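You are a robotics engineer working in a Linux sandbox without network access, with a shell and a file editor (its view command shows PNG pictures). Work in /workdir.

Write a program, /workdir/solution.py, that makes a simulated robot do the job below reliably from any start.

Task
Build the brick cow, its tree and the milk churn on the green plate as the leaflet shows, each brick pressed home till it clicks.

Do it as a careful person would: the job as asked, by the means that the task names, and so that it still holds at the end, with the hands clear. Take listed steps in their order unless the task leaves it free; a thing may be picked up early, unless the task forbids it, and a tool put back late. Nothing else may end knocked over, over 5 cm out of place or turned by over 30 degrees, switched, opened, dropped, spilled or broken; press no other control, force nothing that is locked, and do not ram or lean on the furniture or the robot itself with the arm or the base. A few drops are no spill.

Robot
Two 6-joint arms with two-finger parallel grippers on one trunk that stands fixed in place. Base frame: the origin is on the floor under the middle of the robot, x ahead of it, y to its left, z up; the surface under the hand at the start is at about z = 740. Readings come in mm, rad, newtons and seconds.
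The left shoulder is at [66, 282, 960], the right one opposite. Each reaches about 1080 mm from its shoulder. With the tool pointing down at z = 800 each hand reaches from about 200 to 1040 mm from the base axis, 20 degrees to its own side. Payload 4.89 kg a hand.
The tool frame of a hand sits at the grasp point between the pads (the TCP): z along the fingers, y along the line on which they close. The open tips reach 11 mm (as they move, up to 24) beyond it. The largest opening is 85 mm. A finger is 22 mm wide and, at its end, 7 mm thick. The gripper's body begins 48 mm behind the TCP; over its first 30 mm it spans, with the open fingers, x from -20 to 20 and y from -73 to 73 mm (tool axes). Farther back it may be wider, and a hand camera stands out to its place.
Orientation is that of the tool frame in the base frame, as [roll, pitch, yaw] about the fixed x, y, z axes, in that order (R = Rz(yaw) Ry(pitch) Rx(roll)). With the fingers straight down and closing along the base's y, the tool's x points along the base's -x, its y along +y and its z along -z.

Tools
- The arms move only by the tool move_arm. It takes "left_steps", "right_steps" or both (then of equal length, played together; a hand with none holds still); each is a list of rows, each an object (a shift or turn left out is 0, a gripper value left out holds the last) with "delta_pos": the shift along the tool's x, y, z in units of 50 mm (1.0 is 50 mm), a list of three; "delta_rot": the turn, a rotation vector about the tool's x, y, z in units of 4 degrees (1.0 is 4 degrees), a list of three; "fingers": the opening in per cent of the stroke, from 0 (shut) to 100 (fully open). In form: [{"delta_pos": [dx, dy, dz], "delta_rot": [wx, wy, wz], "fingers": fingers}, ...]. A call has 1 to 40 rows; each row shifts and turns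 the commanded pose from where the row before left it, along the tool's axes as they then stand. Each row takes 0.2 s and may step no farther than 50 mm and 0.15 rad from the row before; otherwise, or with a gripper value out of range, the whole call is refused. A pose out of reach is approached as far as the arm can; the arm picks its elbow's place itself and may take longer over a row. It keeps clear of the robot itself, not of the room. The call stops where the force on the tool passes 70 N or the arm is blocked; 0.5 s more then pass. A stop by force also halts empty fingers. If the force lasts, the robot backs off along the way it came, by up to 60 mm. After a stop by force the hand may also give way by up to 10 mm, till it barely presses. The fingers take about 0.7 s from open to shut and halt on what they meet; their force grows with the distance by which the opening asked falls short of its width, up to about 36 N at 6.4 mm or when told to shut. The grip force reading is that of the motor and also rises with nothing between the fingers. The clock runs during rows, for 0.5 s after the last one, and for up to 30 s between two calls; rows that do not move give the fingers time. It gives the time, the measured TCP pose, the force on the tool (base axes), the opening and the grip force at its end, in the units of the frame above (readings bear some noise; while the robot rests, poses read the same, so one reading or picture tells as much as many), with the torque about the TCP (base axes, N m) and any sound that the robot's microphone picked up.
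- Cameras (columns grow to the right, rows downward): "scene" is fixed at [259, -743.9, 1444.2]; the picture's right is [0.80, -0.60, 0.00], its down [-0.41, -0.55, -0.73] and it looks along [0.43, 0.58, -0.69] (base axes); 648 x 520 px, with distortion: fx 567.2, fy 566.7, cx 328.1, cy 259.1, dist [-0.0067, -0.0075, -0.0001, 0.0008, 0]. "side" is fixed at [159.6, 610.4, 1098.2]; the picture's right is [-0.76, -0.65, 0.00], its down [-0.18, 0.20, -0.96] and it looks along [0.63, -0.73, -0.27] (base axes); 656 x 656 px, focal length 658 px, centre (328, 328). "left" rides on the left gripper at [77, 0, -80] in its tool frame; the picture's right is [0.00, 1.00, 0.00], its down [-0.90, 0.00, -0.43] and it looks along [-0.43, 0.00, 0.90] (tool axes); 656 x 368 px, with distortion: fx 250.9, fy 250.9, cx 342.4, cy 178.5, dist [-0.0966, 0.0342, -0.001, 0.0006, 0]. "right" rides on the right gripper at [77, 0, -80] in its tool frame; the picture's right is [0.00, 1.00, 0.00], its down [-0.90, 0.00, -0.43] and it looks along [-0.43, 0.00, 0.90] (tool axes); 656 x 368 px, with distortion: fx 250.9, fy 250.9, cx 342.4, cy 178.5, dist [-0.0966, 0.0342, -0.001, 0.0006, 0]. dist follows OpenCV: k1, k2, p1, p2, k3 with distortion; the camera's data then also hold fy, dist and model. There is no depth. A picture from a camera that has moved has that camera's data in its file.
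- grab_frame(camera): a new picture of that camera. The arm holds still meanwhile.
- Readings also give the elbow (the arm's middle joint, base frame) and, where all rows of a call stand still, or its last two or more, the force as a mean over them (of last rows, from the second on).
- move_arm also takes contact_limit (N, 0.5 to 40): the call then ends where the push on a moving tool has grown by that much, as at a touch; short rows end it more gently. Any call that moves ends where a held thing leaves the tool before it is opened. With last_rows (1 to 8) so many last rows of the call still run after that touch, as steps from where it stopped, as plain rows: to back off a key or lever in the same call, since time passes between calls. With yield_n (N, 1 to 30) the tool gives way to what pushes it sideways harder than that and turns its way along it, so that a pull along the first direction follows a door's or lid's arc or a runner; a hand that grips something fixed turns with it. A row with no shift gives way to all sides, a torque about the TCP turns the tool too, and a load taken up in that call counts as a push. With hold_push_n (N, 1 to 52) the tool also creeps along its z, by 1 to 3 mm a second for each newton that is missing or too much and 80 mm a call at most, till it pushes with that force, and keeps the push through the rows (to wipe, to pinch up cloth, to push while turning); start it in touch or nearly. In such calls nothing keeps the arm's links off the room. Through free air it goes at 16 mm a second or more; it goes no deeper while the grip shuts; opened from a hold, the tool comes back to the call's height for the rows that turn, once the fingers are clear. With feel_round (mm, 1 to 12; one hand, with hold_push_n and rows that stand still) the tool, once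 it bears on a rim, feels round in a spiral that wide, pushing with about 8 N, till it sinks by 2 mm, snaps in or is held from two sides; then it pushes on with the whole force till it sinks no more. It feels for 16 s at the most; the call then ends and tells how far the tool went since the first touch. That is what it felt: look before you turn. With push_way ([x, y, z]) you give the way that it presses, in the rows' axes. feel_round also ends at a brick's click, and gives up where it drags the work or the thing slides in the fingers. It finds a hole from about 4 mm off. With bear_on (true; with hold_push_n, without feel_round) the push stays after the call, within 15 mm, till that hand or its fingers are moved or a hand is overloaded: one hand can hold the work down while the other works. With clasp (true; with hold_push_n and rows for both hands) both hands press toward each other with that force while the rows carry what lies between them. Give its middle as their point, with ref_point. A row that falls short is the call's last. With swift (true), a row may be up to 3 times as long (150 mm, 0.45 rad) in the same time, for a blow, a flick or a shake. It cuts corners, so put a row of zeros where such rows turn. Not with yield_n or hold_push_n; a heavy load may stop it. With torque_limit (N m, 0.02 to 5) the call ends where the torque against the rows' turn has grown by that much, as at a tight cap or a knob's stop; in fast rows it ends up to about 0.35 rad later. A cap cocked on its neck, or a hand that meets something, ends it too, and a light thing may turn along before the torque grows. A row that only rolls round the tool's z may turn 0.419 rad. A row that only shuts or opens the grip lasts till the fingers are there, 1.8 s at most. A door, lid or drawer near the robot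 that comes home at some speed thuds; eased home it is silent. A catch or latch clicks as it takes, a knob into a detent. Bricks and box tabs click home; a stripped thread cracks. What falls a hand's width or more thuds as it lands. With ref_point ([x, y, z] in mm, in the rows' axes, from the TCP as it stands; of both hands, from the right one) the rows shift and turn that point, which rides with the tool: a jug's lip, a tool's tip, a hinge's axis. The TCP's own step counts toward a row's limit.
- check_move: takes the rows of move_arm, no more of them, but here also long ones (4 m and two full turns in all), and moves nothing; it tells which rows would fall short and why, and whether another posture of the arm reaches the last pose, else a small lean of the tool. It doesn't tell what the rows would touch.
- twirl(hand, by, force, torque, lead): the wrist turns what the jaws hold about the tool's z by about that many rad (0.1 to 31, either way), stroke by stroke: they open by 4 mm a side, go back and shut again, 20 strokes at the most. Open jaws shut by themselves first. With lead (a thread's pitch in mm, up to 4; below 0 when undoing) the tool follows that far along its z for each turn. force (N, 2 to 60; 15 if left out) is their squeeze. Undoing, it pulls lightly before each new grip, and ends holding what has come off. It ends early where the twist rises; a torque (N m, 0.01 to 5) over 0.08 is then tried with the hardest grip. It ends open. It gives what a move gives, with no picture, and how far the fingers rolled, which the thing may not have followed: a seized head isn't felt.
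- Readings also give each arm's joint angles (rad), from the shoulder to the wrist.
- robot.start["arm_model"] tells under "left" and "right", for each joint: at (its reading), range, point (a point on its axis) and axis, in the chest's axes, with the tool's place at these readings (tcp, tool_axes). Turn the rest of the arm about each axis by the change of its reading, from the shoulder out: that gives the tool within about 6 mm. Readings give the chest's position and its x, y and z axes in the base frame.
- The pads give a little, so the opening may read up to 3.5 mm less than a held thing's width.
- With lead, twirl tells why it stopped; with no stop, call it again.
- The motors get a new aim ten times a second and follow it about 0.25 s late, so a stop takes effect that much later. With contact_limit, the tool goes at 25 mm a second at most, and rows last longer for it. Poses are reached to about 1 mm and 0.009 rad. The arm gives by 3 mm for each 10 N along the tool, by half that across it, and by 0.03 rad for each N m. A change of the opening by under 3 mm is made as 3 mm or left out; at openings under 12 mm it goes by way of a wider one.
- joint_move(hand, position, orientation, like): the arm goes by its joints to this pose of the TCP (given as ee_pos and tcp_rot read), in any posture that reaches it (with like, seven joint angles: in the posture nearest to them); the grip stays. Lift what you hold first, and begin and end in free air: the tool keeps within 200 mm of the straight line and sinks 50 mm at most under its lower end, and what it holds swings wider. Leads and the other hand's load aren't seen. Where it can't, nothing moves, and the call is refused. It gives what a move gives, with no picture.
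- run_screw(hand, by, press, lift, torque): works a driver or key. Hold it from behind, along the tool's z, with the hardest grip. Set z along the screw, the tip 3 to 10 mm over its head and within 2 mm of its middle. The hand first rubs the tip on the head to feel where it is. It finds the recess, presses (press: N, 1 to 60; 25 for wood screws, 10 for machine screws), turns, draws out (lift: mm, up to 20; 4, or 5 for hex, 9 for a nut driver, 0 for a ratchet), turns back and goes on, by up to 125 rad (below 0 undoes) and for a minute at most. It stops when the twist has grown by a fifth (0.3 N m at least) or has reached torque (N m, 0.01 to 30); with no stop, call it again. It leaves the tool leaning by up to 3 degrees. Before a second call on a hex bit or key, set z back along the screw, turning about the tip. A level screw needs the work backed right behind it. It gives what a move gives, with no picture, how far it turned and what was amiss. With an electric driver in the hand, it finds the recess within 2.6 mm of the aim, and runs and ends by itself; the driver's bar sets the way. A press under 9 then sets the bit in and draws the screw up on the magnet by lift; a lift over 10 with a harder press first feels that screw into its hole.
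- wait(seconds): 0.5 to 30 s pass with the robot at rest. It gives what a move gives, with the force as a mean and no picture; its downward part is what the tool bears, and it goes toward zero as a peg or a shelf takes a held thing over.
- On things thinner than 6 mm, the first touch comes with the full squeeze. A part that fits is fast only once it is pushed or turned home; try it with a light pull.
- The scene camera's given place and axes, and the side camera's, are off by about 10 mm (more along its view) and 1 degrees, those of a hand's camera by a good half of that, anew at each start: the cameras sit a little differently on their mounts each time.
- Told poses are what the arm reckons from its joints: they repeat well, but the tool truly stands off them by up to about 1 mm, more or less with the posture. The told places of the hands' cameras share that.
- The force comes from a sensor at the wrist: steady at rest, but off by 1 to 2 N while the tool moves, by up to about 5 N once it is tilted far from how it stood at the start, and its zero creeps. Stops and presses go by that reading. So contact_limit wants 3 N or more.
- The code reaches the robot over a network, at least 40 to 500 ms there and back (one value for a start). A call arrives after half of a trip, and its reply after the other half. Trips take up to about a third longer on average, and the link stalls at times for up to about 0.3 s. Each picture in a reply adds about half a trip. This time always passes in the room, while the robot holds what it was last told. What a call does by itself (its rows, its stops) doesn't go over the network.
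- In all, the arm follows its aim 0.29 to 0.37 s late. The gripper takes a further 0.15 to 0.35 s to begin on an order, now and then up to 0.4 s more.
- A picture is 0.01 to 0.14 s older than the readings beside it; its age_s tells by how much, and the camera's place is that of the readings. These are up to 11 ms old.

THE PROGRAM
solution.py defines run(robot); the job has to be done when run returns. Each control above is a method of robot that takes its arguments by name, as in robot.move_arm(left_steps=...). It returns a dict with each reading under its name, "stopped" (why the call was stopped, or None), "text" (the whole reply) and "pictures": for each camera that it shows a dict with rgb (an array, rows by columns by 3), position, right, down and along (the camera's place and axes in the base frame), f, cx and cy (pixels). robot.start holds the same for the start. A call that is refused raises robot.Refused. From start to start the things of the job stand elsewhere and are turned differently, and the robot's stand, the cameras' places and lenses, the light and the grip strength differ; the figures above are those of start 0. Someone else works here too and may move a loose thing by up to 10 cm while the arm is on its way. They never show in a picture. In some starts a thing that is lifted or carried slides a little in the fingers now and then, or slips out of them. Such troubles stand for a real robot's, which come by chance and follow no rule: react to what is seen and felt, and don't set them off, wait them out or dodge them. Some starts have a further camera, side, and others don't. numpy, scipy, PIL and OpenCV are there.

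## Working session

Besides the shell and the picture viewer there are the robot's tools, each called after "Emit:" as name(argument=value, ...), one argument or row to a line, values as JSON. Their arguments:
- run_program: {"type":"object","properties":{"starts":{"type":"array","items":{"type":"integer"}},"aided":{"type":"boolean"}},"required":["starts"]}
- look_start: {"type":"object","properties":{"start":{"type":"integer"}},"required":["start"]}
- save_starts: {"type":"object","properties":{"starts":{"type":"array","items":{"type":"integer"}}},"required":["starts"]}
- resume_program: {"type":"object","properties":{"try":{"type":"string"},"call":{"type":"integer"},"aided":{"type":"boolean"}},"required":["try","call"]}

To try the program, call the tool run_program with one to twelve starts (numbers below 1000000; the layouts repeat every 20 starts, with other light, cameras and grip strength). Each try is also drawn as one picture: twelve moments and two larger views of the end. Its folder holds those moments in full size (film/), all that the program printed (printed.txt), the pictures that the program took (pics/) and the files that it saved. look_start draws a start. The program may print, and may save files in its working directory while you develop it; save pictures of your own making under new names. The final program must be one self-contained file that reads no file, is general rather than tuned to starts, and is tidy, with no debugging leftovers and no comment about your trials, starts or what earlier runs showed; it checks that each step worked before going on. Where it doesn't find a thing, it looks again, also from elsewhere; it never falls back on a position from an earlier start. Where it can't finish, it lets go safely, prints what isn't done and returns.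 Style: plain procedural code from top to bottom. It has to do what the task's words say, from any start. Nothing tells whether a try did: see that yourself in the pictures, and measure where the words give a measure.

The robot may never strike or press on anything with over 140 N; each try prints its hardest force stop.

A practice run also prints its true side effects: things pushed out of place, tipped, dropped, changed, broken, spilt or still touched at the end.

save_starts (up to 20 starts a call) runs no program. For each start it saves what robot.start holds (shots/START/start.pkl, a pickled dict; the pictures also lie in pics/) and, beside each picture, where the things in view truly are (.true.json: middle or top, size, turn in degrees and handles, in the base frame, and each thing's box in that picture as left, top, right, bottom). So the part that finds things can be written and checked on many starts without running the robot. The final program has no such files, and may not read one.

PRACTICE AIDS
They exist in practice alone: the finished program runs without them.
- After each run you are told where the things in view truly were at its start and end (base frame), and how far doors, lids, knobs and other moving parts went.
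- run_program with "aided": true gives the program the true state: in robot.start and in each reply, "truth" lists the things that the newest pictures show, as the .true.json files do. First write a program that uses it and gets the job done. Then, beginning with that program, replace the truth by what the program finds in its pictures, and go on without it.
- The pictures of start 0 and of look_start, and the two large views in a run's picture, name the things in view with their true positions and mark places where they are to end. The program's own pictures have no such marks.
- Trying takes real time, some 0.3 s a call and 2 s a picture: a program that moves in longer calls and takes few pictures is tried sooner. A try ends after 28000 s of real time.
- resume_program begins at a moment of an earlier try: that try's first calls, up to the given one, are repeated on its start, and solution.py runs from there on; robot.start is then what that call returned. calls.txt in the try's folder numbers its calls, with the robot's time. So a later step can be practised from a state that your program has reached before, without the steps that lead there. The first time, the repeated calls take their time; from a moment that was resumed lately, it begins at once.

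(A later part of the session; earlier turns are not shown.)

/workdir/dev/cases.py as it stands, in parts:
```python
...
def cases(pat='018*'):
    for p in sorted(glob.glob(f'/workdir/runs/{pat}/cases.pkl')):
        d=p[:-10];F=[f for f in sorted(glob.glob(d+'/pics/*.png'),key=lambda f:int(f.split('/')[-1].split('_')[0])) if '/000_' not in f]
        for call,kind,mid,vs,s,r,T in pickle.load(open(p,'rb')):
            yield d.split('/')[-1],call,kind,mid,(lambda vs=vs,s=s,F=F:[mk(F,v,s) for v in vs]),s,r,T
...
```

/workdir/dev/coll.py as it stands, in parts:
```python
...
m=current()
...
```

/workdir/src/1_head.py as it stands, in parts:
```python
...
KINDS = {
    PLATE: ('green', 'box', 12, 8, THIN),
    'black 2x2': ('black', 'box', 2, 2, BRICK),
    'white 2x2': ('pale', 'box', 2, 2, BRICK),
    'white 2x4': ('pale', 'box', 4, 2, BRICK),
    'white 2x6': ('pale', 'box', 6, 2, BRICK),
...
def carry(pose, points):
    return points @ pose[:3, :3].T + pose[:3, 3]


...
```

```bash
cd /workdir && cat src/7_fallen.py dev/droptest.py dev/cases.py dev/drops.sh build.sh dev/rec.py
```

```text
# ---------------------------------------------------------------- parts that have fallen

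def votes_for(view, kind):
    """For each pixel: 1 where the part's colour shows and no known part accounts for it, -1 where the part isn't, else 0."""
    colour, known = KINDS[kind][0], [thing for thing in obstacles() if thing[0] != PLATE]
    shows = painted(view, colour) * masked(view, [thing for thing in known if KINDS[thing[0]][0] == colour])['seen']
    shows = cv2.morphologyEx(shows, cv2.MORPH_OPEN, np.ones((4, 4)))
    return shows - (1 - shows) * masked(view, known)['seen']


def best_voted(views, kind, low, high):
    """The point between two corners that most views agree to lie in the part, and its votes."""
    grid = np.stack(np.meshgrid(*(np.arange(a, b, 4.0) for a, b in zip(low, high)), indexing='ij'), -1)
    rows = grid.reshape(len(grid), -1, 3)
    votes = sum(sample(votes_for(view, kind), pixels(view, carry(inv(camera_of(view)), rows))) for view in views)
    votes = votes * (rows[..., 0] < state['foot'][cell_of(rows)[1]] - 8)
    votes = gaussian_filter(votes.reshape(grid.shape[:3]), (1.5, 1.5, 1), mode='nearest') - 0.004 * (grid[..., 2] - low[2])
    return grid.reshape(-1, 3)[votes.argmax()], votes.max()


def extents(view, kind, middle):
    """How far the part's patch in a picture reaches in each of 24 directions, and whether it surely ends there."""
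    votes, local = votes_for(view, kind), carry(inv(camera_of(view)), middle)
    lens = np.array([[view['focal'][0], 0, view['centre'][0]], [0, view['focal'][1], view['centre'][1]], [0, 0, 1]])
    _, labels = cv2.connectedComponents(np.uint8(votes > 0))
    near = sample(labels.astype(np.float32), pixels(view, local + box_skin((-6, -6, 0), (6, 6, 0), 2))[None].round()).astype(int)
    if not near.any():
        return None
    spots = np.argwhere(labels == np.bincount(near[near > 0]).argmax())
    rays = cv2.undistortPoints(np.float32(spots[:, None, ::-1]), lens, view['dist'])[:, 0] @ circle(24).T
    unsure = cv2.dilate(np.uint8(votes == 0), np.ones((9, 9)))
    return rays.max(0), unsure[tuple(spots[rays.argmax(0)].T)] == 0


def holes_seen(views, kind, pose):
    """Above 0 if stud holes show where this pose has them, below 0 if they don't, and 0 if no view faces them."""
    steps, views = np.arange(-50, 51), [{**view, 'tool': inv(pose) @ view['tool']} for view in views]
    holes = from_above(views, steps, steps, KINDS[kind][4] + STUD_HEIGHT, lambda view, uv: stud_layer(view, uv) - 0.4)[0]
    holes = cv2.dilate(holes, np.ones((5, 5)))
    yaws = np.arange(0, 1.6, 0.2) if KINDS[kind][1] == 'round' else [0]
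    return max(holes[tuple(np.int32(studs_of(kind) @ flat(0, 0, 0, yaw)[:2, :2] + 50.5).T)].mean() for yaw in yaws)


def lying_pose(views, kind, middle):
    """Fits the part's outline to the views, starting from each face that it could lie on. Gives the pose and its misfit."""
    found = [(view, *one) for view in views for one in [extents(view, kind, middle)] if one is not None]
    if len(found) < 3:
        return None, np.inf
    cameras = np.array([inv(camera_of(view)) for view, _, _ in found])
    reaches, sure = (np.array([one[i] for one in found]) for i in (1, 2))
    sure = sure * (0.4 if KINDS[kind][0] == 'pale' else 1.0)
    centre, ways = flat(0, 0, -KINDS[kind][4] / 2), circle(24).T
    points = np.c_[carry(centre, hull_points(kind)), np.ones(len(hull_points(kind)))]
    tops = [place[2, 3] + KINDS[other][4] for other, place in obstacles() if outside(other, carry(inv(place), middle)) < 0]
    floor = max([state['table']] + [top + STUD_HEIGHT for top in tops if top < middle[2]])

    def misses(six, start):
        local = points @ (cameras @ start @ nudge(six)).transpose(0, 2, 1)
        miss = (((local[..., :2] / local[..., 2:3]) @ ways).max(1) - reaches) * local[..., 2].mean(1, keepdims=True)
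        miss = np.sign(miss) * np.sqrt(np.log1p((miss / 1.5) ** 2) * np.where(miss > 0, sure, 1) / len(found))
        pose = start @ nudge(six)
        return np.r_[miss.ravel(), (pose - start)[2] * (2, 2, 2, 0.08)]

    faces = [(0, 0), (90, 0), (0, -90), (180, 0)] + [(-90, 0), (0, 135)] * (KINDS[kind][1] == 'slope')
    fits = []
    for face in faces:
        for yaw in range(0, round(np.degrees(symmetry(kind))) if face in ((0, 0), (180, 0)) else 360, 45):
            start = frame(middle, Rotation.from_euler('xyz', (*face, yaw), degrees=True))
            start[2, 3] += floor - (points @ start[2]).min()
            best = least_squares(misses, np.zeros(6), args=(start,), x_scale=(1, 1, 1, 0.05, 0.05, 0.05), max_nfev=25, ftol=1e-3)
            fits.append((2 * best.cost, start @ nudge(best.x) @ centre))
    least = min(misfit for misfit, _ in fits)
    fits = [(misfit - 8 * holes_seen(views, kind, pose), misfit, pose) for misfit, pose in fits if misfit < least + 6]
    state['fits'] = fits  # DEV
    _, misfit, pose = min(fits, key=lambda one: one[0])
    return pose, misfit


def find_fallen(views, kind):
    """Finds a part that may lie any way up, on the table or on other things, and looks at it from all round. Else None."""
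    area = state['safe area'][:, 0]
    middle, votes = best_voted(views, kind, (*area.min(0) - 60, state['table'] + 4), (*area.max(0) + 60, survey_height() - 50))
    trace('!voted', kind, middle, votes)  # DEV
    if votes < 1.2:
        return None
    sides = [(0, 0, 160)] + [(yaw, 0.6, 160) for yaw in (2.3, 1.15, 0, -1.15, -2.3)]
    close = views_of(hand_for(middle[:2]), middle, sides)
    views = close + views[:6]
    middle, votes = best_voted(views, kind, np.maximum(middle - 40, (0, -np.inf, state['table'] + 4)), middle + 40)
    pose, misfit = lying_pose(views, kind, middle)
    trace('!lying', kind, middle, votes, 'misfit', misfit, *([] if pose is None else ['centre', carry(pose, np.array([0, 0, KINDS[kind][4] / 2 + 2.25])), 'up', pose[:3, 2], 'x', pose[:3, 0]]))  # DEV
    if misfit > 16:
        return None
    if pose[2, 2] > 0.99 and pose[2, 3] < state['table'] + 3 and has_room(kind, pose):
        pose = scan(close, kind, square_round(pose[:2, 3], 4), state['table'])[2]
    return {'kind': kind, 'pose': pose}


def turns_to_go(kind, down):
    """How many more times a part has to be turned over once it has settled, and the angle through which it settles."""
    half = np.r_[half_size(kind), KINDS[kind][4] / 2]
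    axis = np.argmax(abs(down) / half)
    if axis == 2:
        turns = 0 if down[2] < 0 else 2
    elif KINDS[kind][1] == 'slope':
        turns = 1 if axis == 0 and down[0] < 0 else 2
    else:
        turns = 1 if half[1 - axis] < 35 else 2
    return turns, np.arccos(min(abs(down[axis]), 1))


def righting_ways(part):
    """The grasps of a lying part, each with a cost, a tilt for letting it go and the width; the best first."""
    kind, pose, ways = part['kind'], part['pose'], []
    (a, b), shape, height = half_size(kind), KINDS[kind][1], KINDS[kind][4]
    yaws = {'box': [0, np.pi / 2], 'slope': [0], 'round': np.arctan2(pose[2, 1], pose[2, 0]) + np.arange(6) * np.pi / 6}[shape]
    pinches = [(flat(0, 0, height / 2, yaw), 2 * (b if yaw == 0 else a)) for yaw in yaws]
    pinches += [(nudge(np.r_[studs_of(kind).mean(0), (height + STUD_HEIGHT) / 2, np.pi / 2, 0, 0]), height + STUD_HEIGHT)]
    tilts = np.radians(np.arange(-45, 46, 15))
    for pinch, width in pinches:
        up = (pose @ pinch)[2, :3]
        if width > 70 or abs(up[1]) > 0.65:
            continue
        offsets = [offset for offset in (0, 16, -16, 32, -32) if offset == 0 or abs(offset) < a - 10 and pinch[0, 0] == 1]
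        for offset, side, tilt in product(offsets, (0, np.pi), tilts):
            grasp = pinch @ nudge([offset, 0, 0, 0, np.arctan2(up[0], up[2]), 0]) @ stance(0, 0, 0, side, tilt)
            for release in tilts if (pose @ grasp)[2, 2] < -0.66 else []:
                turns, settling = turns_to_go(kind, -(stance(0, 0, 0, 0, release) @ inv(grasp))[2, :3])
                cost = 30 * turns + 25 * settling + 3 * tilt ** 2 + 3 * release ** 2 + 10 * up[1] ** 2 + 0.05 * abs(offset)
                ways += [(cost, grasp, release, width)] if settling < 0.9 else []
    return sorted(ways, key=lambda way: way[0])


def righting_plan(part):
    """The best way to take a lying part and put it on a free spot of the table, upright or nearer to it; or None."""
    things, hull = obstacles(), hull_points(part['kind'])
    spots = free_spots(part, part['pose'][:2, 3])[:90:6]
    for _, grasp, release, width in righting_ways(part):
        for back in range(0, 13, 2):
            pose = grasp @ flat(0, 0, 8 - fingertip(width) - back)
            pick, place = part['pose'] @ pose, stance(0, 0, 0, 0, release)
            place = raised(place, -carry(place @ inv(pose), hull)[:, 2].min())
            hands = [hand for hand in sorted(SIDE, key=lambda hand: strain(hand, pick)) if strain(hand, pick) < np.inf]
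            if not hands or carry(inv(pose), hull)[:, 2].min() < -42 or carry(place, hand_skin(width))[:, 2].min() < 2:
                continue
            if max(crowding(pick @ flat(0, 0, -away), width + 4, things) for away in (0, 15, 30)) == np.inf:
                continue
            for hand, spot, turn in product(hands, spots, (0, 0.8, -0.8, 1.6, -1.6, 2.4, -2.4)):
                there = flat(*spot, heading(pick) + turn) @ place
                if strain(hand, there) < 1.5 and crowding(there, width + 4, things) < 1.5:
                    return {'hand': hand, 'pose': pose, 'width': width, 'spot': there @ inv(pose)}
            break
    return None


def stand_up(part):
    """Takes a lying part to a free spot, turning it towards upright. Gives the place where it is to be looked for then."""
    plan = righting_plan(part)
    if plan is None:
        trace('!no righting plan')  # DEV
        return part['pose'][:2, 3]
    hand, width, pose = plan['hand'], plan['width'], part['pose'] @ plan['pose']
    trace('!righting', hand, 'width', width, 'approach', pose[:3, 2], 'release', (plan['spot'] @ plan['pose'])[:3, 2], 'up', plan['spot'][:3, 2], 'at', plan['spot'][:3, 3])  # DEV
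    opening = next((width + more for more in (22, 16) if crowding(pose, width + more - 7, obstacles()) < np.inf), width + 11)
    near = drawn_in(hand, pose @ flat(0, 0, -32))
    above = drawn_in(hand, raised(near, 50))
    if travel(hand, above, opening) and move(hand, near):
        move(hand, pose, step=5, contact_limit=4)
        trace('reached', deg6(inv(pose) @ tool(hand)))  # DEV
        if np.linalg.norm((tool(hand) - pose)[:3, 3]) < 5 and set_fingers(hand, 0) > 5:
            trace('pinched', reading(hand, 'gripper_width'))  # DEV
            state['held'] = {'hand': hand, 'kind': part['kind'], 'width': reading(hand, 'gripper_width'),
                             'grip': inv(plan['pose']), 'from': part['pose']}
            move(hand, near, step=10)
            put_away(plan['spot'])
        else:
            set_fingers(hand, opening)
            move(hand, near, step=10)
    move(hand, drawn_in(hand, raised(state['aim'][hand], 50)))
    return tool(hand)[:2, 3]


def account_for_all(views):
    """Finds each part that the last stocktaking left missing, in its views or in further ones, and stands it up."""
    shifts = [50, 0]
    for _ in range(8):
        part = next(filter(None, (find_fallen(views, kind) for kind in dict.fromkeys(missing()))), None)
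        if part is None and not (missing() and shifts):
            return
        if part is not None and part['pose'][2, 3] == state['table']:
            state['loose'].append(part)
            continue
        views = survey(shifts.pop()) if part is None else views_round(stand_up(part))
        take_stock(views)


def search(xy, doubted=None):
    """Takes stock round a spot and accounts for all parts. One that still seems to stand where it was doubted gets a closer look."""
    trace('!search', xy)  # DEV
    views = views_round(xy)
    take_stock(views)
    if doubted is not None:
        state['loose'] = [part for part in state['loose'] if np.hypot(*(part['pose'] - doubted['pose'])[:2, 3]) > 8]
    account_for_all(views)

# ---------------------------------------------------------------- dev: drop test
import copy as _copy
CASES = []
_look, _lying, _trace = look, lying_pose, trace
def trace(*a):
    _trace(*(('*' + a[0][1:],) + a[1:] if a[0].startswith('!') else a))
def look(hand):
    v = _look(hand); v['k'] = sum(l[0] == 'grab_frame' for l in LOG) - 1; return v
def _truth():
    out = {}
    for l in LOG[-14:]:
        t = l[2].get('truth') or []
        for x in (t.get('things', []) if isinstance(t, dict) else t): out[x['name'], tuple(np.round(np.array(x['centre']) / 5))] = x
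    return list(out.values())
def lying_pose(views, kind, middle):
    t0 = _time.time(); r = _lying(views, kind, middle)
    snap = _copy.deepcopy({k: state[k] for k in ('mount', 'plate', 'built', 'loose', 'held', 'table', 'wood', 'foot', 'safe area')})
    T = _truth(); T = min(T, key=lambda x: np.linalg.norm(np.array(x['centre']) - middle)) if T else None
    CASES.append((len(LOG) - 1, kind, middle, [{k: x for k, x in v.items() if k not in ('image', 'colour', 'seen')} for v in views], snap, r, T))
    _pickle.dump(CASES, open('cases.pkl', 'wb'))
    if T: trace('truth', T['name'], T['centre'], 'yaw', T['yaw'], 'tilt', T['tilt'], 'time', _time.time() - t0)
    return r
def build():
    rng = np.random.default_rng(int(abs(state['reply']['left_ee_pos'][0]) * 10 + abs(state['reply']['right_ee_pos'][1]) * 1000) + SEED)
    views = get_ready()
    state['plate'] = min(state['plate'], state['plate'] @ flat(0, 0, 0, np.pi), key=building_cost)
    account_for_all(views)
    for step in LEAFLET[:rng.integers(*BUILD)]:
        if not add_part(step): return
    res = []
    for n in range(DROPS):
        part = state['loose'][rng.integers(len(state['loose']))]
        mode = MODES[rng.integers(len(MODES))]
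        for _ in range(30):
            P = state['plate']
            if mode == 'plate': xy = carry(P, np.r_[rng.uniform(-90, 90), rng.uniform(-5, 55), 0])
            elif mode == 'edge': xy = carry(P, np.r_[rng.uniform(-90, 90), rng.choice([-1, 1]) * rng.uniform(60, 76), 0])
            elif mode == 'cow': xy = carry(P, np.r_[rng.uniform(-100, 20), -32 + rng.uniform(-28, 28), 0])
            elif mode == 'part': xy = state['loose'][rng.integers(len(state['loose']))]['pose'][:3, 3] + np.r_[rng.uniform(-20, 20, 2), 0]
            else: xy = free_spots(part, P[:2, 3] + rng.uniform(-200, 200, 2))[0]
            plan = moving_plan(part, flat(xy[0], xy[1], 960, heading(part['pose']) + rng.uniform(-1, 1)))
            if plan is not None: break
        if plan is None or not pick(plan):
            search(part['pose'][:2, 3], part); continue
        hand, held = plan['hand'], state['held']
        pose = plan['spot'] @ inv(held['grip'])
        if mode == 'tilt':
            for _ in range(20):
                t = stance(*pose[:3, 3], heading(pose), rng.choice([-1, 1]) * rng.uniform(0.7, 1.0))
                if reachable(hand, raised(t, -60)): pose = t; break
        skin = hand_skin(held['width'] + 10, held)
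        while clearance(raised(pose, -10), skin, obstacles()) > 60 and pose[2, 3] > 830: pose = raised(pose, -10)
        pose = drawn_in(hand, raised(pose, rng.uniform(0, 40)))
        travel(hand, pose)
        trace('!DROP', n, part['kind'], mode, pose[:3, 3])
        let_go()
        c0 = len(LOG)
        search(tool(hand)[:2, 3])
        trace('!RESULT', part['kind'], mode, 'missing', missing(), 'calls', len(LOG) - c0)
        res.append('%s/%s/%s' % (part['kind'], mode, 'FAIL' if missing() else len(LOG) - c0))
        if missing(): break
    print('; '.join(res))
    del LEAFLET[len(state['built']):]
SEED, BUILD, DROPS, MODES = 0, (2, 13), 7, ['plate', 'edge', 'cow', 'cow', 'part', 'tilt', 'tilt']
import sys,pickle,glob,cv2,numpy as np;sys.path.insert(0,'/workdir/dev')
from coll import m,mk
def cases(pat='018*'):
    for p in sorted(glob.glob(f'/workdir/runs/{pat}/cases.pkl')):
        d=p[:-10];F=[f for f in sorted(glob.glob(d+'/pics/*.png'),key=lambda f:int(f.split('/')[-1].split('_')[0])) if '/000_' not in f]
        for call,kind,mid,vs,s,r,T in pickle.load(open(p,'rb')):
            yield d.split('/')[-1],call,kind,mid,(lambda vs=vs,s=s,F=F:[mk(F,v,s) for v in vs]),s,r,T
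def strip(views,kind,mid,pose,n=6,R=42,size=130,raw=False):
    row=[]
    for v in views[:n]:
        loc=m.carry(m.inv(m.camera_of(v)),mid);c=m.pixels(v,loc);r=R*v['focal'][0]/loc[2];z=size/(2*r)
        M=np.array([[z,0,size/2-z*c[0]],[0,z,size/2-z*c[1]]])
        im=np.uint8(np.clip(v['rgb'][...,::-1],0,255));vt=m.votes_for(v,kind)
        a=cv2.warpAffine(im,M,(size,size),flags=cv2.INTER_CUBIC);b=cv2.warpAffine(np.uint8(128+100*vt),M,(size,size),flags=0)
        b=np.dstack([b]*3)
        if pose is not None:
            q=m.pixels(v,m.carry(m.inv(m.camera_of(v))@pose,m.hull_points(kind)))*z+M[:,2]
            cv2.polylines(b,[cv2.convexHull(np.int32(q.round()))],True,(0,0,255),1)
        row+=[a,b]
    row+=[np.zeros((size,size,3),np.uint8)]*(2*n-len(row))
    return np.hstack(row)
if __name__=='__main__':
    rows=[];want=sys.argv[1:]
    for run,call,kind,mid,mkv,s,r,T in cases('*'):
        if f'{run}:{call}' in want:
            im=strip(mkv(),kind,mid,r[0]);cv2.putText(im,f'{run[9:]}:{call}',(2,12),0,0.45,(255,0,255),1);rows.append(im)
    cv2.imwrite('/tmp/a.png',np.vstack(rows))
#!/bin/bash
grep -E "\*DROP|\*lying|truth|\*right|\*no |\*RESULT|reached|pinched|\*missed|\*voted|pop" /workdir/runs/$1/trace.txt | sed 's/\.00\b//g; s/two-by-//; s/ brick//; s/|[0-9]* / /' | cut -c1-170
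#!/bin/bash
cd /workdir
if [ "$1" = final ]; then cat src/[1-9]_*.py | grep -v '# DEV$' > solution.py
else (cat src/[1-9]_*.py dev/trace.py dev/rec.py; [ -n "$2" ] && cat "$2") > solution.py; fi
python3 -m py_compile solution.py && wc -l solution.py

# ---------------------------------------------------------------- dev recorder
import pickle as _pickle, traceback as _tb, time as _time
_run = run
LOG = []
class _Rec:
    def __init__(s, robot):
        s.robot = robot; s.start = robot.start; s.Refused = robot.Refused
        LOG.append(('start', {}, s.slim(robot.start)))
    def slim(s, r):
        r = {k: v for k, v in r.items() if k != 'text'}
        r['pictures'] = {c: {k: v for k, v in p.items() if k != 'rgb'} for c, p in r.get('pictures', {}).items()}
        return r
    def __getattr__(s, name):
        def call(**kw):
            try:
                r = getattr(s.robot, name)(**kw)
            except s.Refused as e:
                LOG.append((name, kw, {'refused': str(e)})); raise
            LOG.append((name, kw, s.slim(r)))
            return r
        return call
def run(robot):
    t0 = _time.time()
    try:
        _run(_Rec(robot))
    except Exception:
        _tb.print_exc()
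        print(_tb.format_exc()[-600:])
    _pickle.dump(LOG, open('log.pkl', 'wb'))
    open('trace.txt', 'w').write('\n'.join(TRACE))
    print('calls', len(LOG), 'real s', round(_time.time() - t0))
```

```bash
cd /workdir && cat dev/coll.py dev/trace.py; cat > /tmp/l.py <<'E'
import sys;sys.path.insert(0,'/workdir/dev')
from cases import *
for run,call,kind,mid,mkv,s,r,T in cases('018*'):
    p=r[0]
    c=None if p is None else m.carry(p,np.array([0,0,m.KINDS[kind][4]/2+2.25]))
    print(run[4:],call,kind,np.round(mid),'mis %.1f'%r[1],None if p is None else (np.round(c-T['centre'],1),round(np.degrees(np.arccos(p[2,2])))),T['name'][:22],T['tilt'])
E
python3 /tmp/l.py
```

```text
import sys,pickle,glob,cv2,numpy as np;sys.path.insert(0,'/workdir/dev')
from replay import current
m=current()
def items(pat='*'):
    for p in sorted(glob.glob(f'/workdir/runs/{pat}/coll.pkl')):
        F,out=pickle.load(open(p,'rb'))
        for name,i,v,s,a,r in out:
            yield p.split('/')[-2],name,i,(lambda v=v,s=s,F=F:mk(F,v,s)),s,a,r
def mk(F,v,s):
    m.state.update(s)
    rgb=cv2.imread(F[v['k']])[...,::-1].astype(np.float32)
    tint=m.tint_of(rgb)-s['wood'][v['hand']]
    mis=[(((tint-np.float32(a))/np.float32(b))**2).sum(-1)+2*np.log(np.prod(b)) for a,b in m.TINTS.values()]
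    return m.masked({**v,'rgb':rgb,'image':cv2.GaussianBlur(16*np.sqrt(rgb+4),(0,0),0.6),'colour':np.uint8(np.argmin(mis,0))})

TRACE = []
def trace(*a):
    def f(x):
        if isinstance(x, np.ndarray): return '[' + ' '.join('%.2f' % v for v in x.ravel()) + ']'
        if isinstance(x, (float, np.floating)): return '%.2f' % x
        return str(x)
    TRACE.append('%d|%d ' % (len(LOG) - 1, state['reply']['clock']) + ' '.join(f(x) for x in a))
    if a[0].startswith('!'): print(TRACE[-1])
def deg6(T): return six_of(T) * [1, 1, 1, 57.3, 57.3, 57.3]
start10 295 brown round [ 714. -258.  756.] mis 19.5 (array([47.2, -2.8, 15.1]), 9) green base plate 0
start10 359 brown round [ 710. -258.  756.] mis 19.3 (array([46.6, -3.8, 16.2]), 27) green base plate 0
start10 423 brown round [ 714. -258.  756.] mis 23.5 (array([47. , -4.5, 15.4]), 34) green base plate 0
start12 354 yellow round [ 663. -112.  755.] mis 9.3 (array([ 0.9, -0.3,  0.3]), 80) yellow round brick 73
start12 388 yellow round [543. -16. 747.] mis 14.0 (array([0.1, 1.7, 0.9]), 84) yellow round brick 90
start12 447 brown round [ 539. -208.  755.] mis 31.6 (array([ 13.8, 100.7,   5.6]), 8) pink two-by-two sloped 0
start12 459 lime 4x4 plate [ 571. -192.  743.] mis 12.9 (array([-111. ,   46. ,   -7.7]), 1) yellow round brick 0
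start12 471 brown round [ 539. -208.  755.] mis 0.1 (array([ 13.2, 100.4,   7.9]), 6) pink two-by-two sloped 0
start12 532 brown round [591.  -4. 743.] mis 14.5 (array([59.9, 13. , -3.1]), 170) yellow round brick 180
start12 566 brown round [607. 112. 755.] mis 18.8 (array([ 73.7, 129.8,   1.2]), 90) yellow round brick 180
start12 629 brown round [607. 116. 759.] mis 32.2 (array([ 74.4, 129. ,   2.1]), 85) yellow round brick 180
start12 693 brown round [607. 112. 759.] mis 21.4 (array([ 74.1, 129.6,   3. ]), 85) yellow round brick 180
start2 385 lime 2x2 [ 628. -132.  756.] mis 10.8 (array([-122.8,   68.4,   -1.2]), 90) black two-by-two brick 0
start2 465 pink slope [ 808. -296.  764.] mis 6.5 (array([ 0.7, -0.4,  1.1]), 139) pink two-by-two sloped 142
start2 521 brown 2x4 [ 720. -324.  744.] mis 31.6 (array([ 1., -0., -1.]), 18) brown two-by-four bric 13
start2 533 lime 2x2 [ 628. -228.  752.] mis 7.1 (array([-112.4,    3.7,   12.5]), 19) green base plate 0
start2 567 brown 2x4 [ 720. -328.  744.] mis 26.7 (array([ 1. ,  0.3, -0.2]), 19) brown two-by-four bric 13
start2 631 brown 2x4 [ 716. -324.  744.] mis 28.2 (array([0.4, 0.1, 0. ]), 17) brown two-by-four bric 13
start2 695 brown 2x4 [ 720. -328.  744.] mis 20.6 (array([0.1, 0.5, 0.4]), 17) brown two-by-four bric 13
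start3 317 yellow round [ 688. -308.  747.] mis 8.4 (array([-0.6,  0.1,  1.4]), 89) yellow round brick 90
start3 376 yellow round [732. 212. 771.] mis 12.7 (array([1. , 1.4, 0.5]), 4) yellow round brick 0
start3 436 yellow round [ 728. -100.  835.] mis 0.4 (array([-0.2,  0.3,  1.1]), 93) yellow round brick 90
start3 471 grey round [732. 216. 759.] mis 15.4 (array([  -0.3, -100.4,   -1.7]), 2) brown two-by-four bric 0
start3 506 pink slope [ 788. -144.  759.] mis 11.6 (array([-0.2,  0.9,  1.3]), 2) pink two-by-two sloped 0
start3 530 pink slope [ 788. -144.  759.] mis 11.7 (array([-0.1,  0.8,  1.3]), 1) pink two-by-two sloped 0
start3 554 pink slope [ 788. -144.  759.] mis 11.5 (array([-0. ,  1.1,  1.3]), 2) pink two-by-two sloped 0
start3 578 pink slope [ 788. -144.  759.] mis 11.9 (array([-0.2,  0.8,  1.1]), 1) pink two-by-two sloped 0
start3 602 pink slope [ 788. -144.  759.] mis 11.4 (array([-0.1,  1. ,  1.1]), 2) pink two-by-two sloped 0
start3 626 pink slope [ 788. -144.  759.] mis 11.5 (array([-0.2,  1. ,  1.2]), 2) pink two-by-two sloped 0
start3 650 pink slope [ 788. -144.  759.] mis 11.5 (array([-0.1,  1.1,  1.2]), 2) pink two-by-two sloped 0
start3 674 pink slope [ 788. -144.  759.] mis 8.7 (array([0. , 0.9, 1.5]), 2) pink two-by-two sloped 0
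start7 387 grey round [ 761. -571.  764.] mis 14.3 (array([187.7, -74.5,   3.3]), 89) pink two-by-two sloped 0
start7 444 grey round [ 881. -131.  880.] mis 123.7 (array([-216.6,  357.5,  -59.1]), 165) brown two-by-two brick 0
start7 507 grey round [ 617. -111.  764.] mis 13.7 (array([-62.7,  79.3,  -2.2]), 84) black two-by-two brick 0
start7 564 grey round [ 881. -147.  796.] mis 130.8 (array([-11.7, 186.9,  -9.9]), 87) white two-by-two brick 0
start7 628 grey round [ 881. -135.  876.] mis 124.6 (array([-163.6,  330.6,  -53.4]), 88) brown two-by-two brick 0
start7 692 grey round [889. -67. 852.] mis 130.2 (array([-112.1,  199.6,  -50.5]), 92) brown two-by-two brick 0
start8 293 white 2x4 [ 626. -177.  759.] mis 13.1 (array([-0.1,  0.5,  1.1]), 10) white two-by-four bric 13
start8 328 grey round [ 990. -301.  787.] mis 153.7 (array([128.8,  75.9,  15.2]), 91) pink two-by-two sloped 0
start8 436 brown round [ 970. -113.  743.] mis 12.0 (array([148. ,  67.4,  -1.9]), 168) yellow round brick 0
start8 470 brown round [ 870. -125.  759.] mis 21.4 (array([39.6, 52.7,  2.7]), 90) yellow round brick 0
start8 534 brown round [ 870. -129.  755.] mis 14.3 (array([39.5, 53.1,  3.2]), 87) yellow round brick 0
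start8 590 pink slope [674. -93. 827.] mis 1.3 (array([-1.7,  0.6, 23.3]), 5) brown two-by-three bri 0
start8 662 yellow round [702.  51. 747.] mis 4.9 (array([-0.3,  0.2,  1.1]), 90) yellow round brick 90
start8 697 yellow round [618.  75. 747.] mis 6.7 (array([-0.5, -0.3,  0.9]), 88) yellow round brick 90
start8 806 yellow round [790. -93. 743.] mis 7.4 (array([0.1, 0.9, 0.6]), 91) yellow round brick 90
```

```bash
cd /workdir && python3 dev/cases.py 018_start12:354 018_start12:388 018_start12:471 018_start12:532 018_start8:590 018_start3:436 018_start8:662 && python3 - <<'E'
import cv2;print(cv2.imread('/tmp/a.png').shape)
E
dev/drops.sh 018_start12 | head -50
```

```text
(910, 1560, 3)
328 *DROP 0 yellow round plate [666.32 -165.42 942.92]
342 *voted yellow round [662.98 -111.77 755.26] 1.84
354 truth yellow round [662.0, -112.0, 757.0] yaw 54 tilt 73 time 0.35
354 *lying yellow round [662.98 -111.77 755.26] 4.55 misfit 9.26 centre [662.86 -112.26 757.30] up [0.89 -0.43 0.17] x [-0.16 0.06 0.99]
354 *righting left width 15.80 approach [0.17 0.46 -0.87] release [0.66 -0.25 -0.71] up [0.52 -0.19 0.83] at [553.67 -35.07 743.65]
358 reached [-0.11 -0.25 -0.34 -0.07 0.18 -0.09]
359 pinched 14.30
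376 *voted yellow round [542.98 -15.77 747.26] 1.77
388 truth yellow round [543.0, -18.0, 748.0] yaw 49 tilt 90 time 0.41
388 *lying yellow round [542.98 -15.77 747.26] 4.54 misfit 14.04 centre [543.06 -16.29 748.89] up [-0.76 0.64 0.11] x [-0.64 -0.77 0.07]
388 *righting right width 15.80 approach [0.54 -0.46 -0.71] release [-0.54 0.46 -0.71] up [0.08 -0.07 0.99] at [526.16 -18.33 740.09]
392 reached [0.51 -0.10 0.29 -0.24 -0.08 -0.02]
393 pinched 15.60
411 *RESULT yellow round plate missing [] calls 81
420 *DROP 1 brown round part [534.29 -205.20 864.08]
435 *voted brown round [538.98 -207.77 759.26] 3.49
447 truth pink two sloped [523.0, -309.0, 752.0] yaw 172 tilt 0 time 0.43
447 *lying brown round [538.98 -207.77 755.26] 7.15 misfit 31.57 centre [536.78 -208.30 757.60] up [-0.11 -0.10 0.99] x [0.99 -0.05 0.10]
447 *voted lime 4x4 plate [570.98 -195.77 743.26] 5.45
459 truth yellow round [661.0, -253.0, 752.0] yaw 142 tilt 0 time 0.69
459 *lying lime 4x4 plate [570.98 -191.77 743.26] 9.34 misfit 12.92 centre [549.99 -206.97 744.29] up [0.02 0.01 1] x [0.20 0.98 -0.01]
459 *voted brown round [538.98 -207.77 759.26] 3.71
471 truth pink two sloped [523.0, -309.0, 752.0] yaw 172 tilt 0 time 0.55
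471 *lying brown round [538.98 -207.77 755.26] 8.67 misfit 0.11 centre [536.16 -208.64 759.89] up [0.11 0.01 0.99] x [0.99 -0.01 -0.11]
471 *righting left width 31.80 approach [-0.11 -0.01 -0.99] release [0 -0 -1] up [-0 0 1] at [500 50 739.26]
475 reached [0.13 0.51 -0.28 -0.24 -0.11 0.05]
476 pinched 31.90
497 *RESULT brown round part missing [] calls 75
505 *DROP 2 brown round tilt [540.45 -189.49 856.52]
520 *voted brown round [590.98 -3.77 743.26] 5.14
532 truth yellow round [527.0, -17.0, 752.0] yaw 126 tilt 180 time 0.36
532 *lying brown round [590.98 -3.77 743.26] 9.74 misfit 14.47 centre [586.90 -4.03 748.92] up [0.12 0.13 -0.98] x [0.99 0.02 0.12]
532 *righting right width 31.80 approach [-0.10 -0.70 -0.70] release [0.11 0.49 -0.87] up [0.23 0.97 -0.11] at [600.25 111.09 757.05]
535 reached [0.01 -0.01 -0.33 0.14 0.04 0.06]
536 pinched 31.90
554 *voted brown round [606.98 112.23 751.26] 3.25
566 truth yellow round [527.0, -17.0, 752.0] yaw 126 tilt 180 time 0.45
566 *lying brown round [606.98 112.23 755.26] 7.25 misfit 18.76 centre [600.70 112.84 753.16] up [0.15 0.99 0] x [-0.97 0.15 -0.21]
617 *voted brown round [606.98 116.23 759.26] 4.71
629 truth yellow round [527.0, -17.0, 752.0] yaw 126 tilt 180 time 0.47
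629 *lying brown round [606.98 116.23 759.26] 4.69 misfit 32.20 centre [601.42 112.05 754.06] up [0.13 0.99 0.08] x [0.08 -0.09 0.99]
681 *voted brown round [602.98 116.23 759.26] 5.64
693 truth yellow round [527.0, -17.0, 752.0] yaw 126 tilt 180 time 0.62
693 *lying brown round [606.98 112.23 759.26] 5.41 misfit 21.38 centre [601.11 112.65 755.03] up [0.13 0.99 0.09] x [-0.99 0.12 0.09]
693 *RESULT brown round tilt missing ['brown round'] calls 186
```

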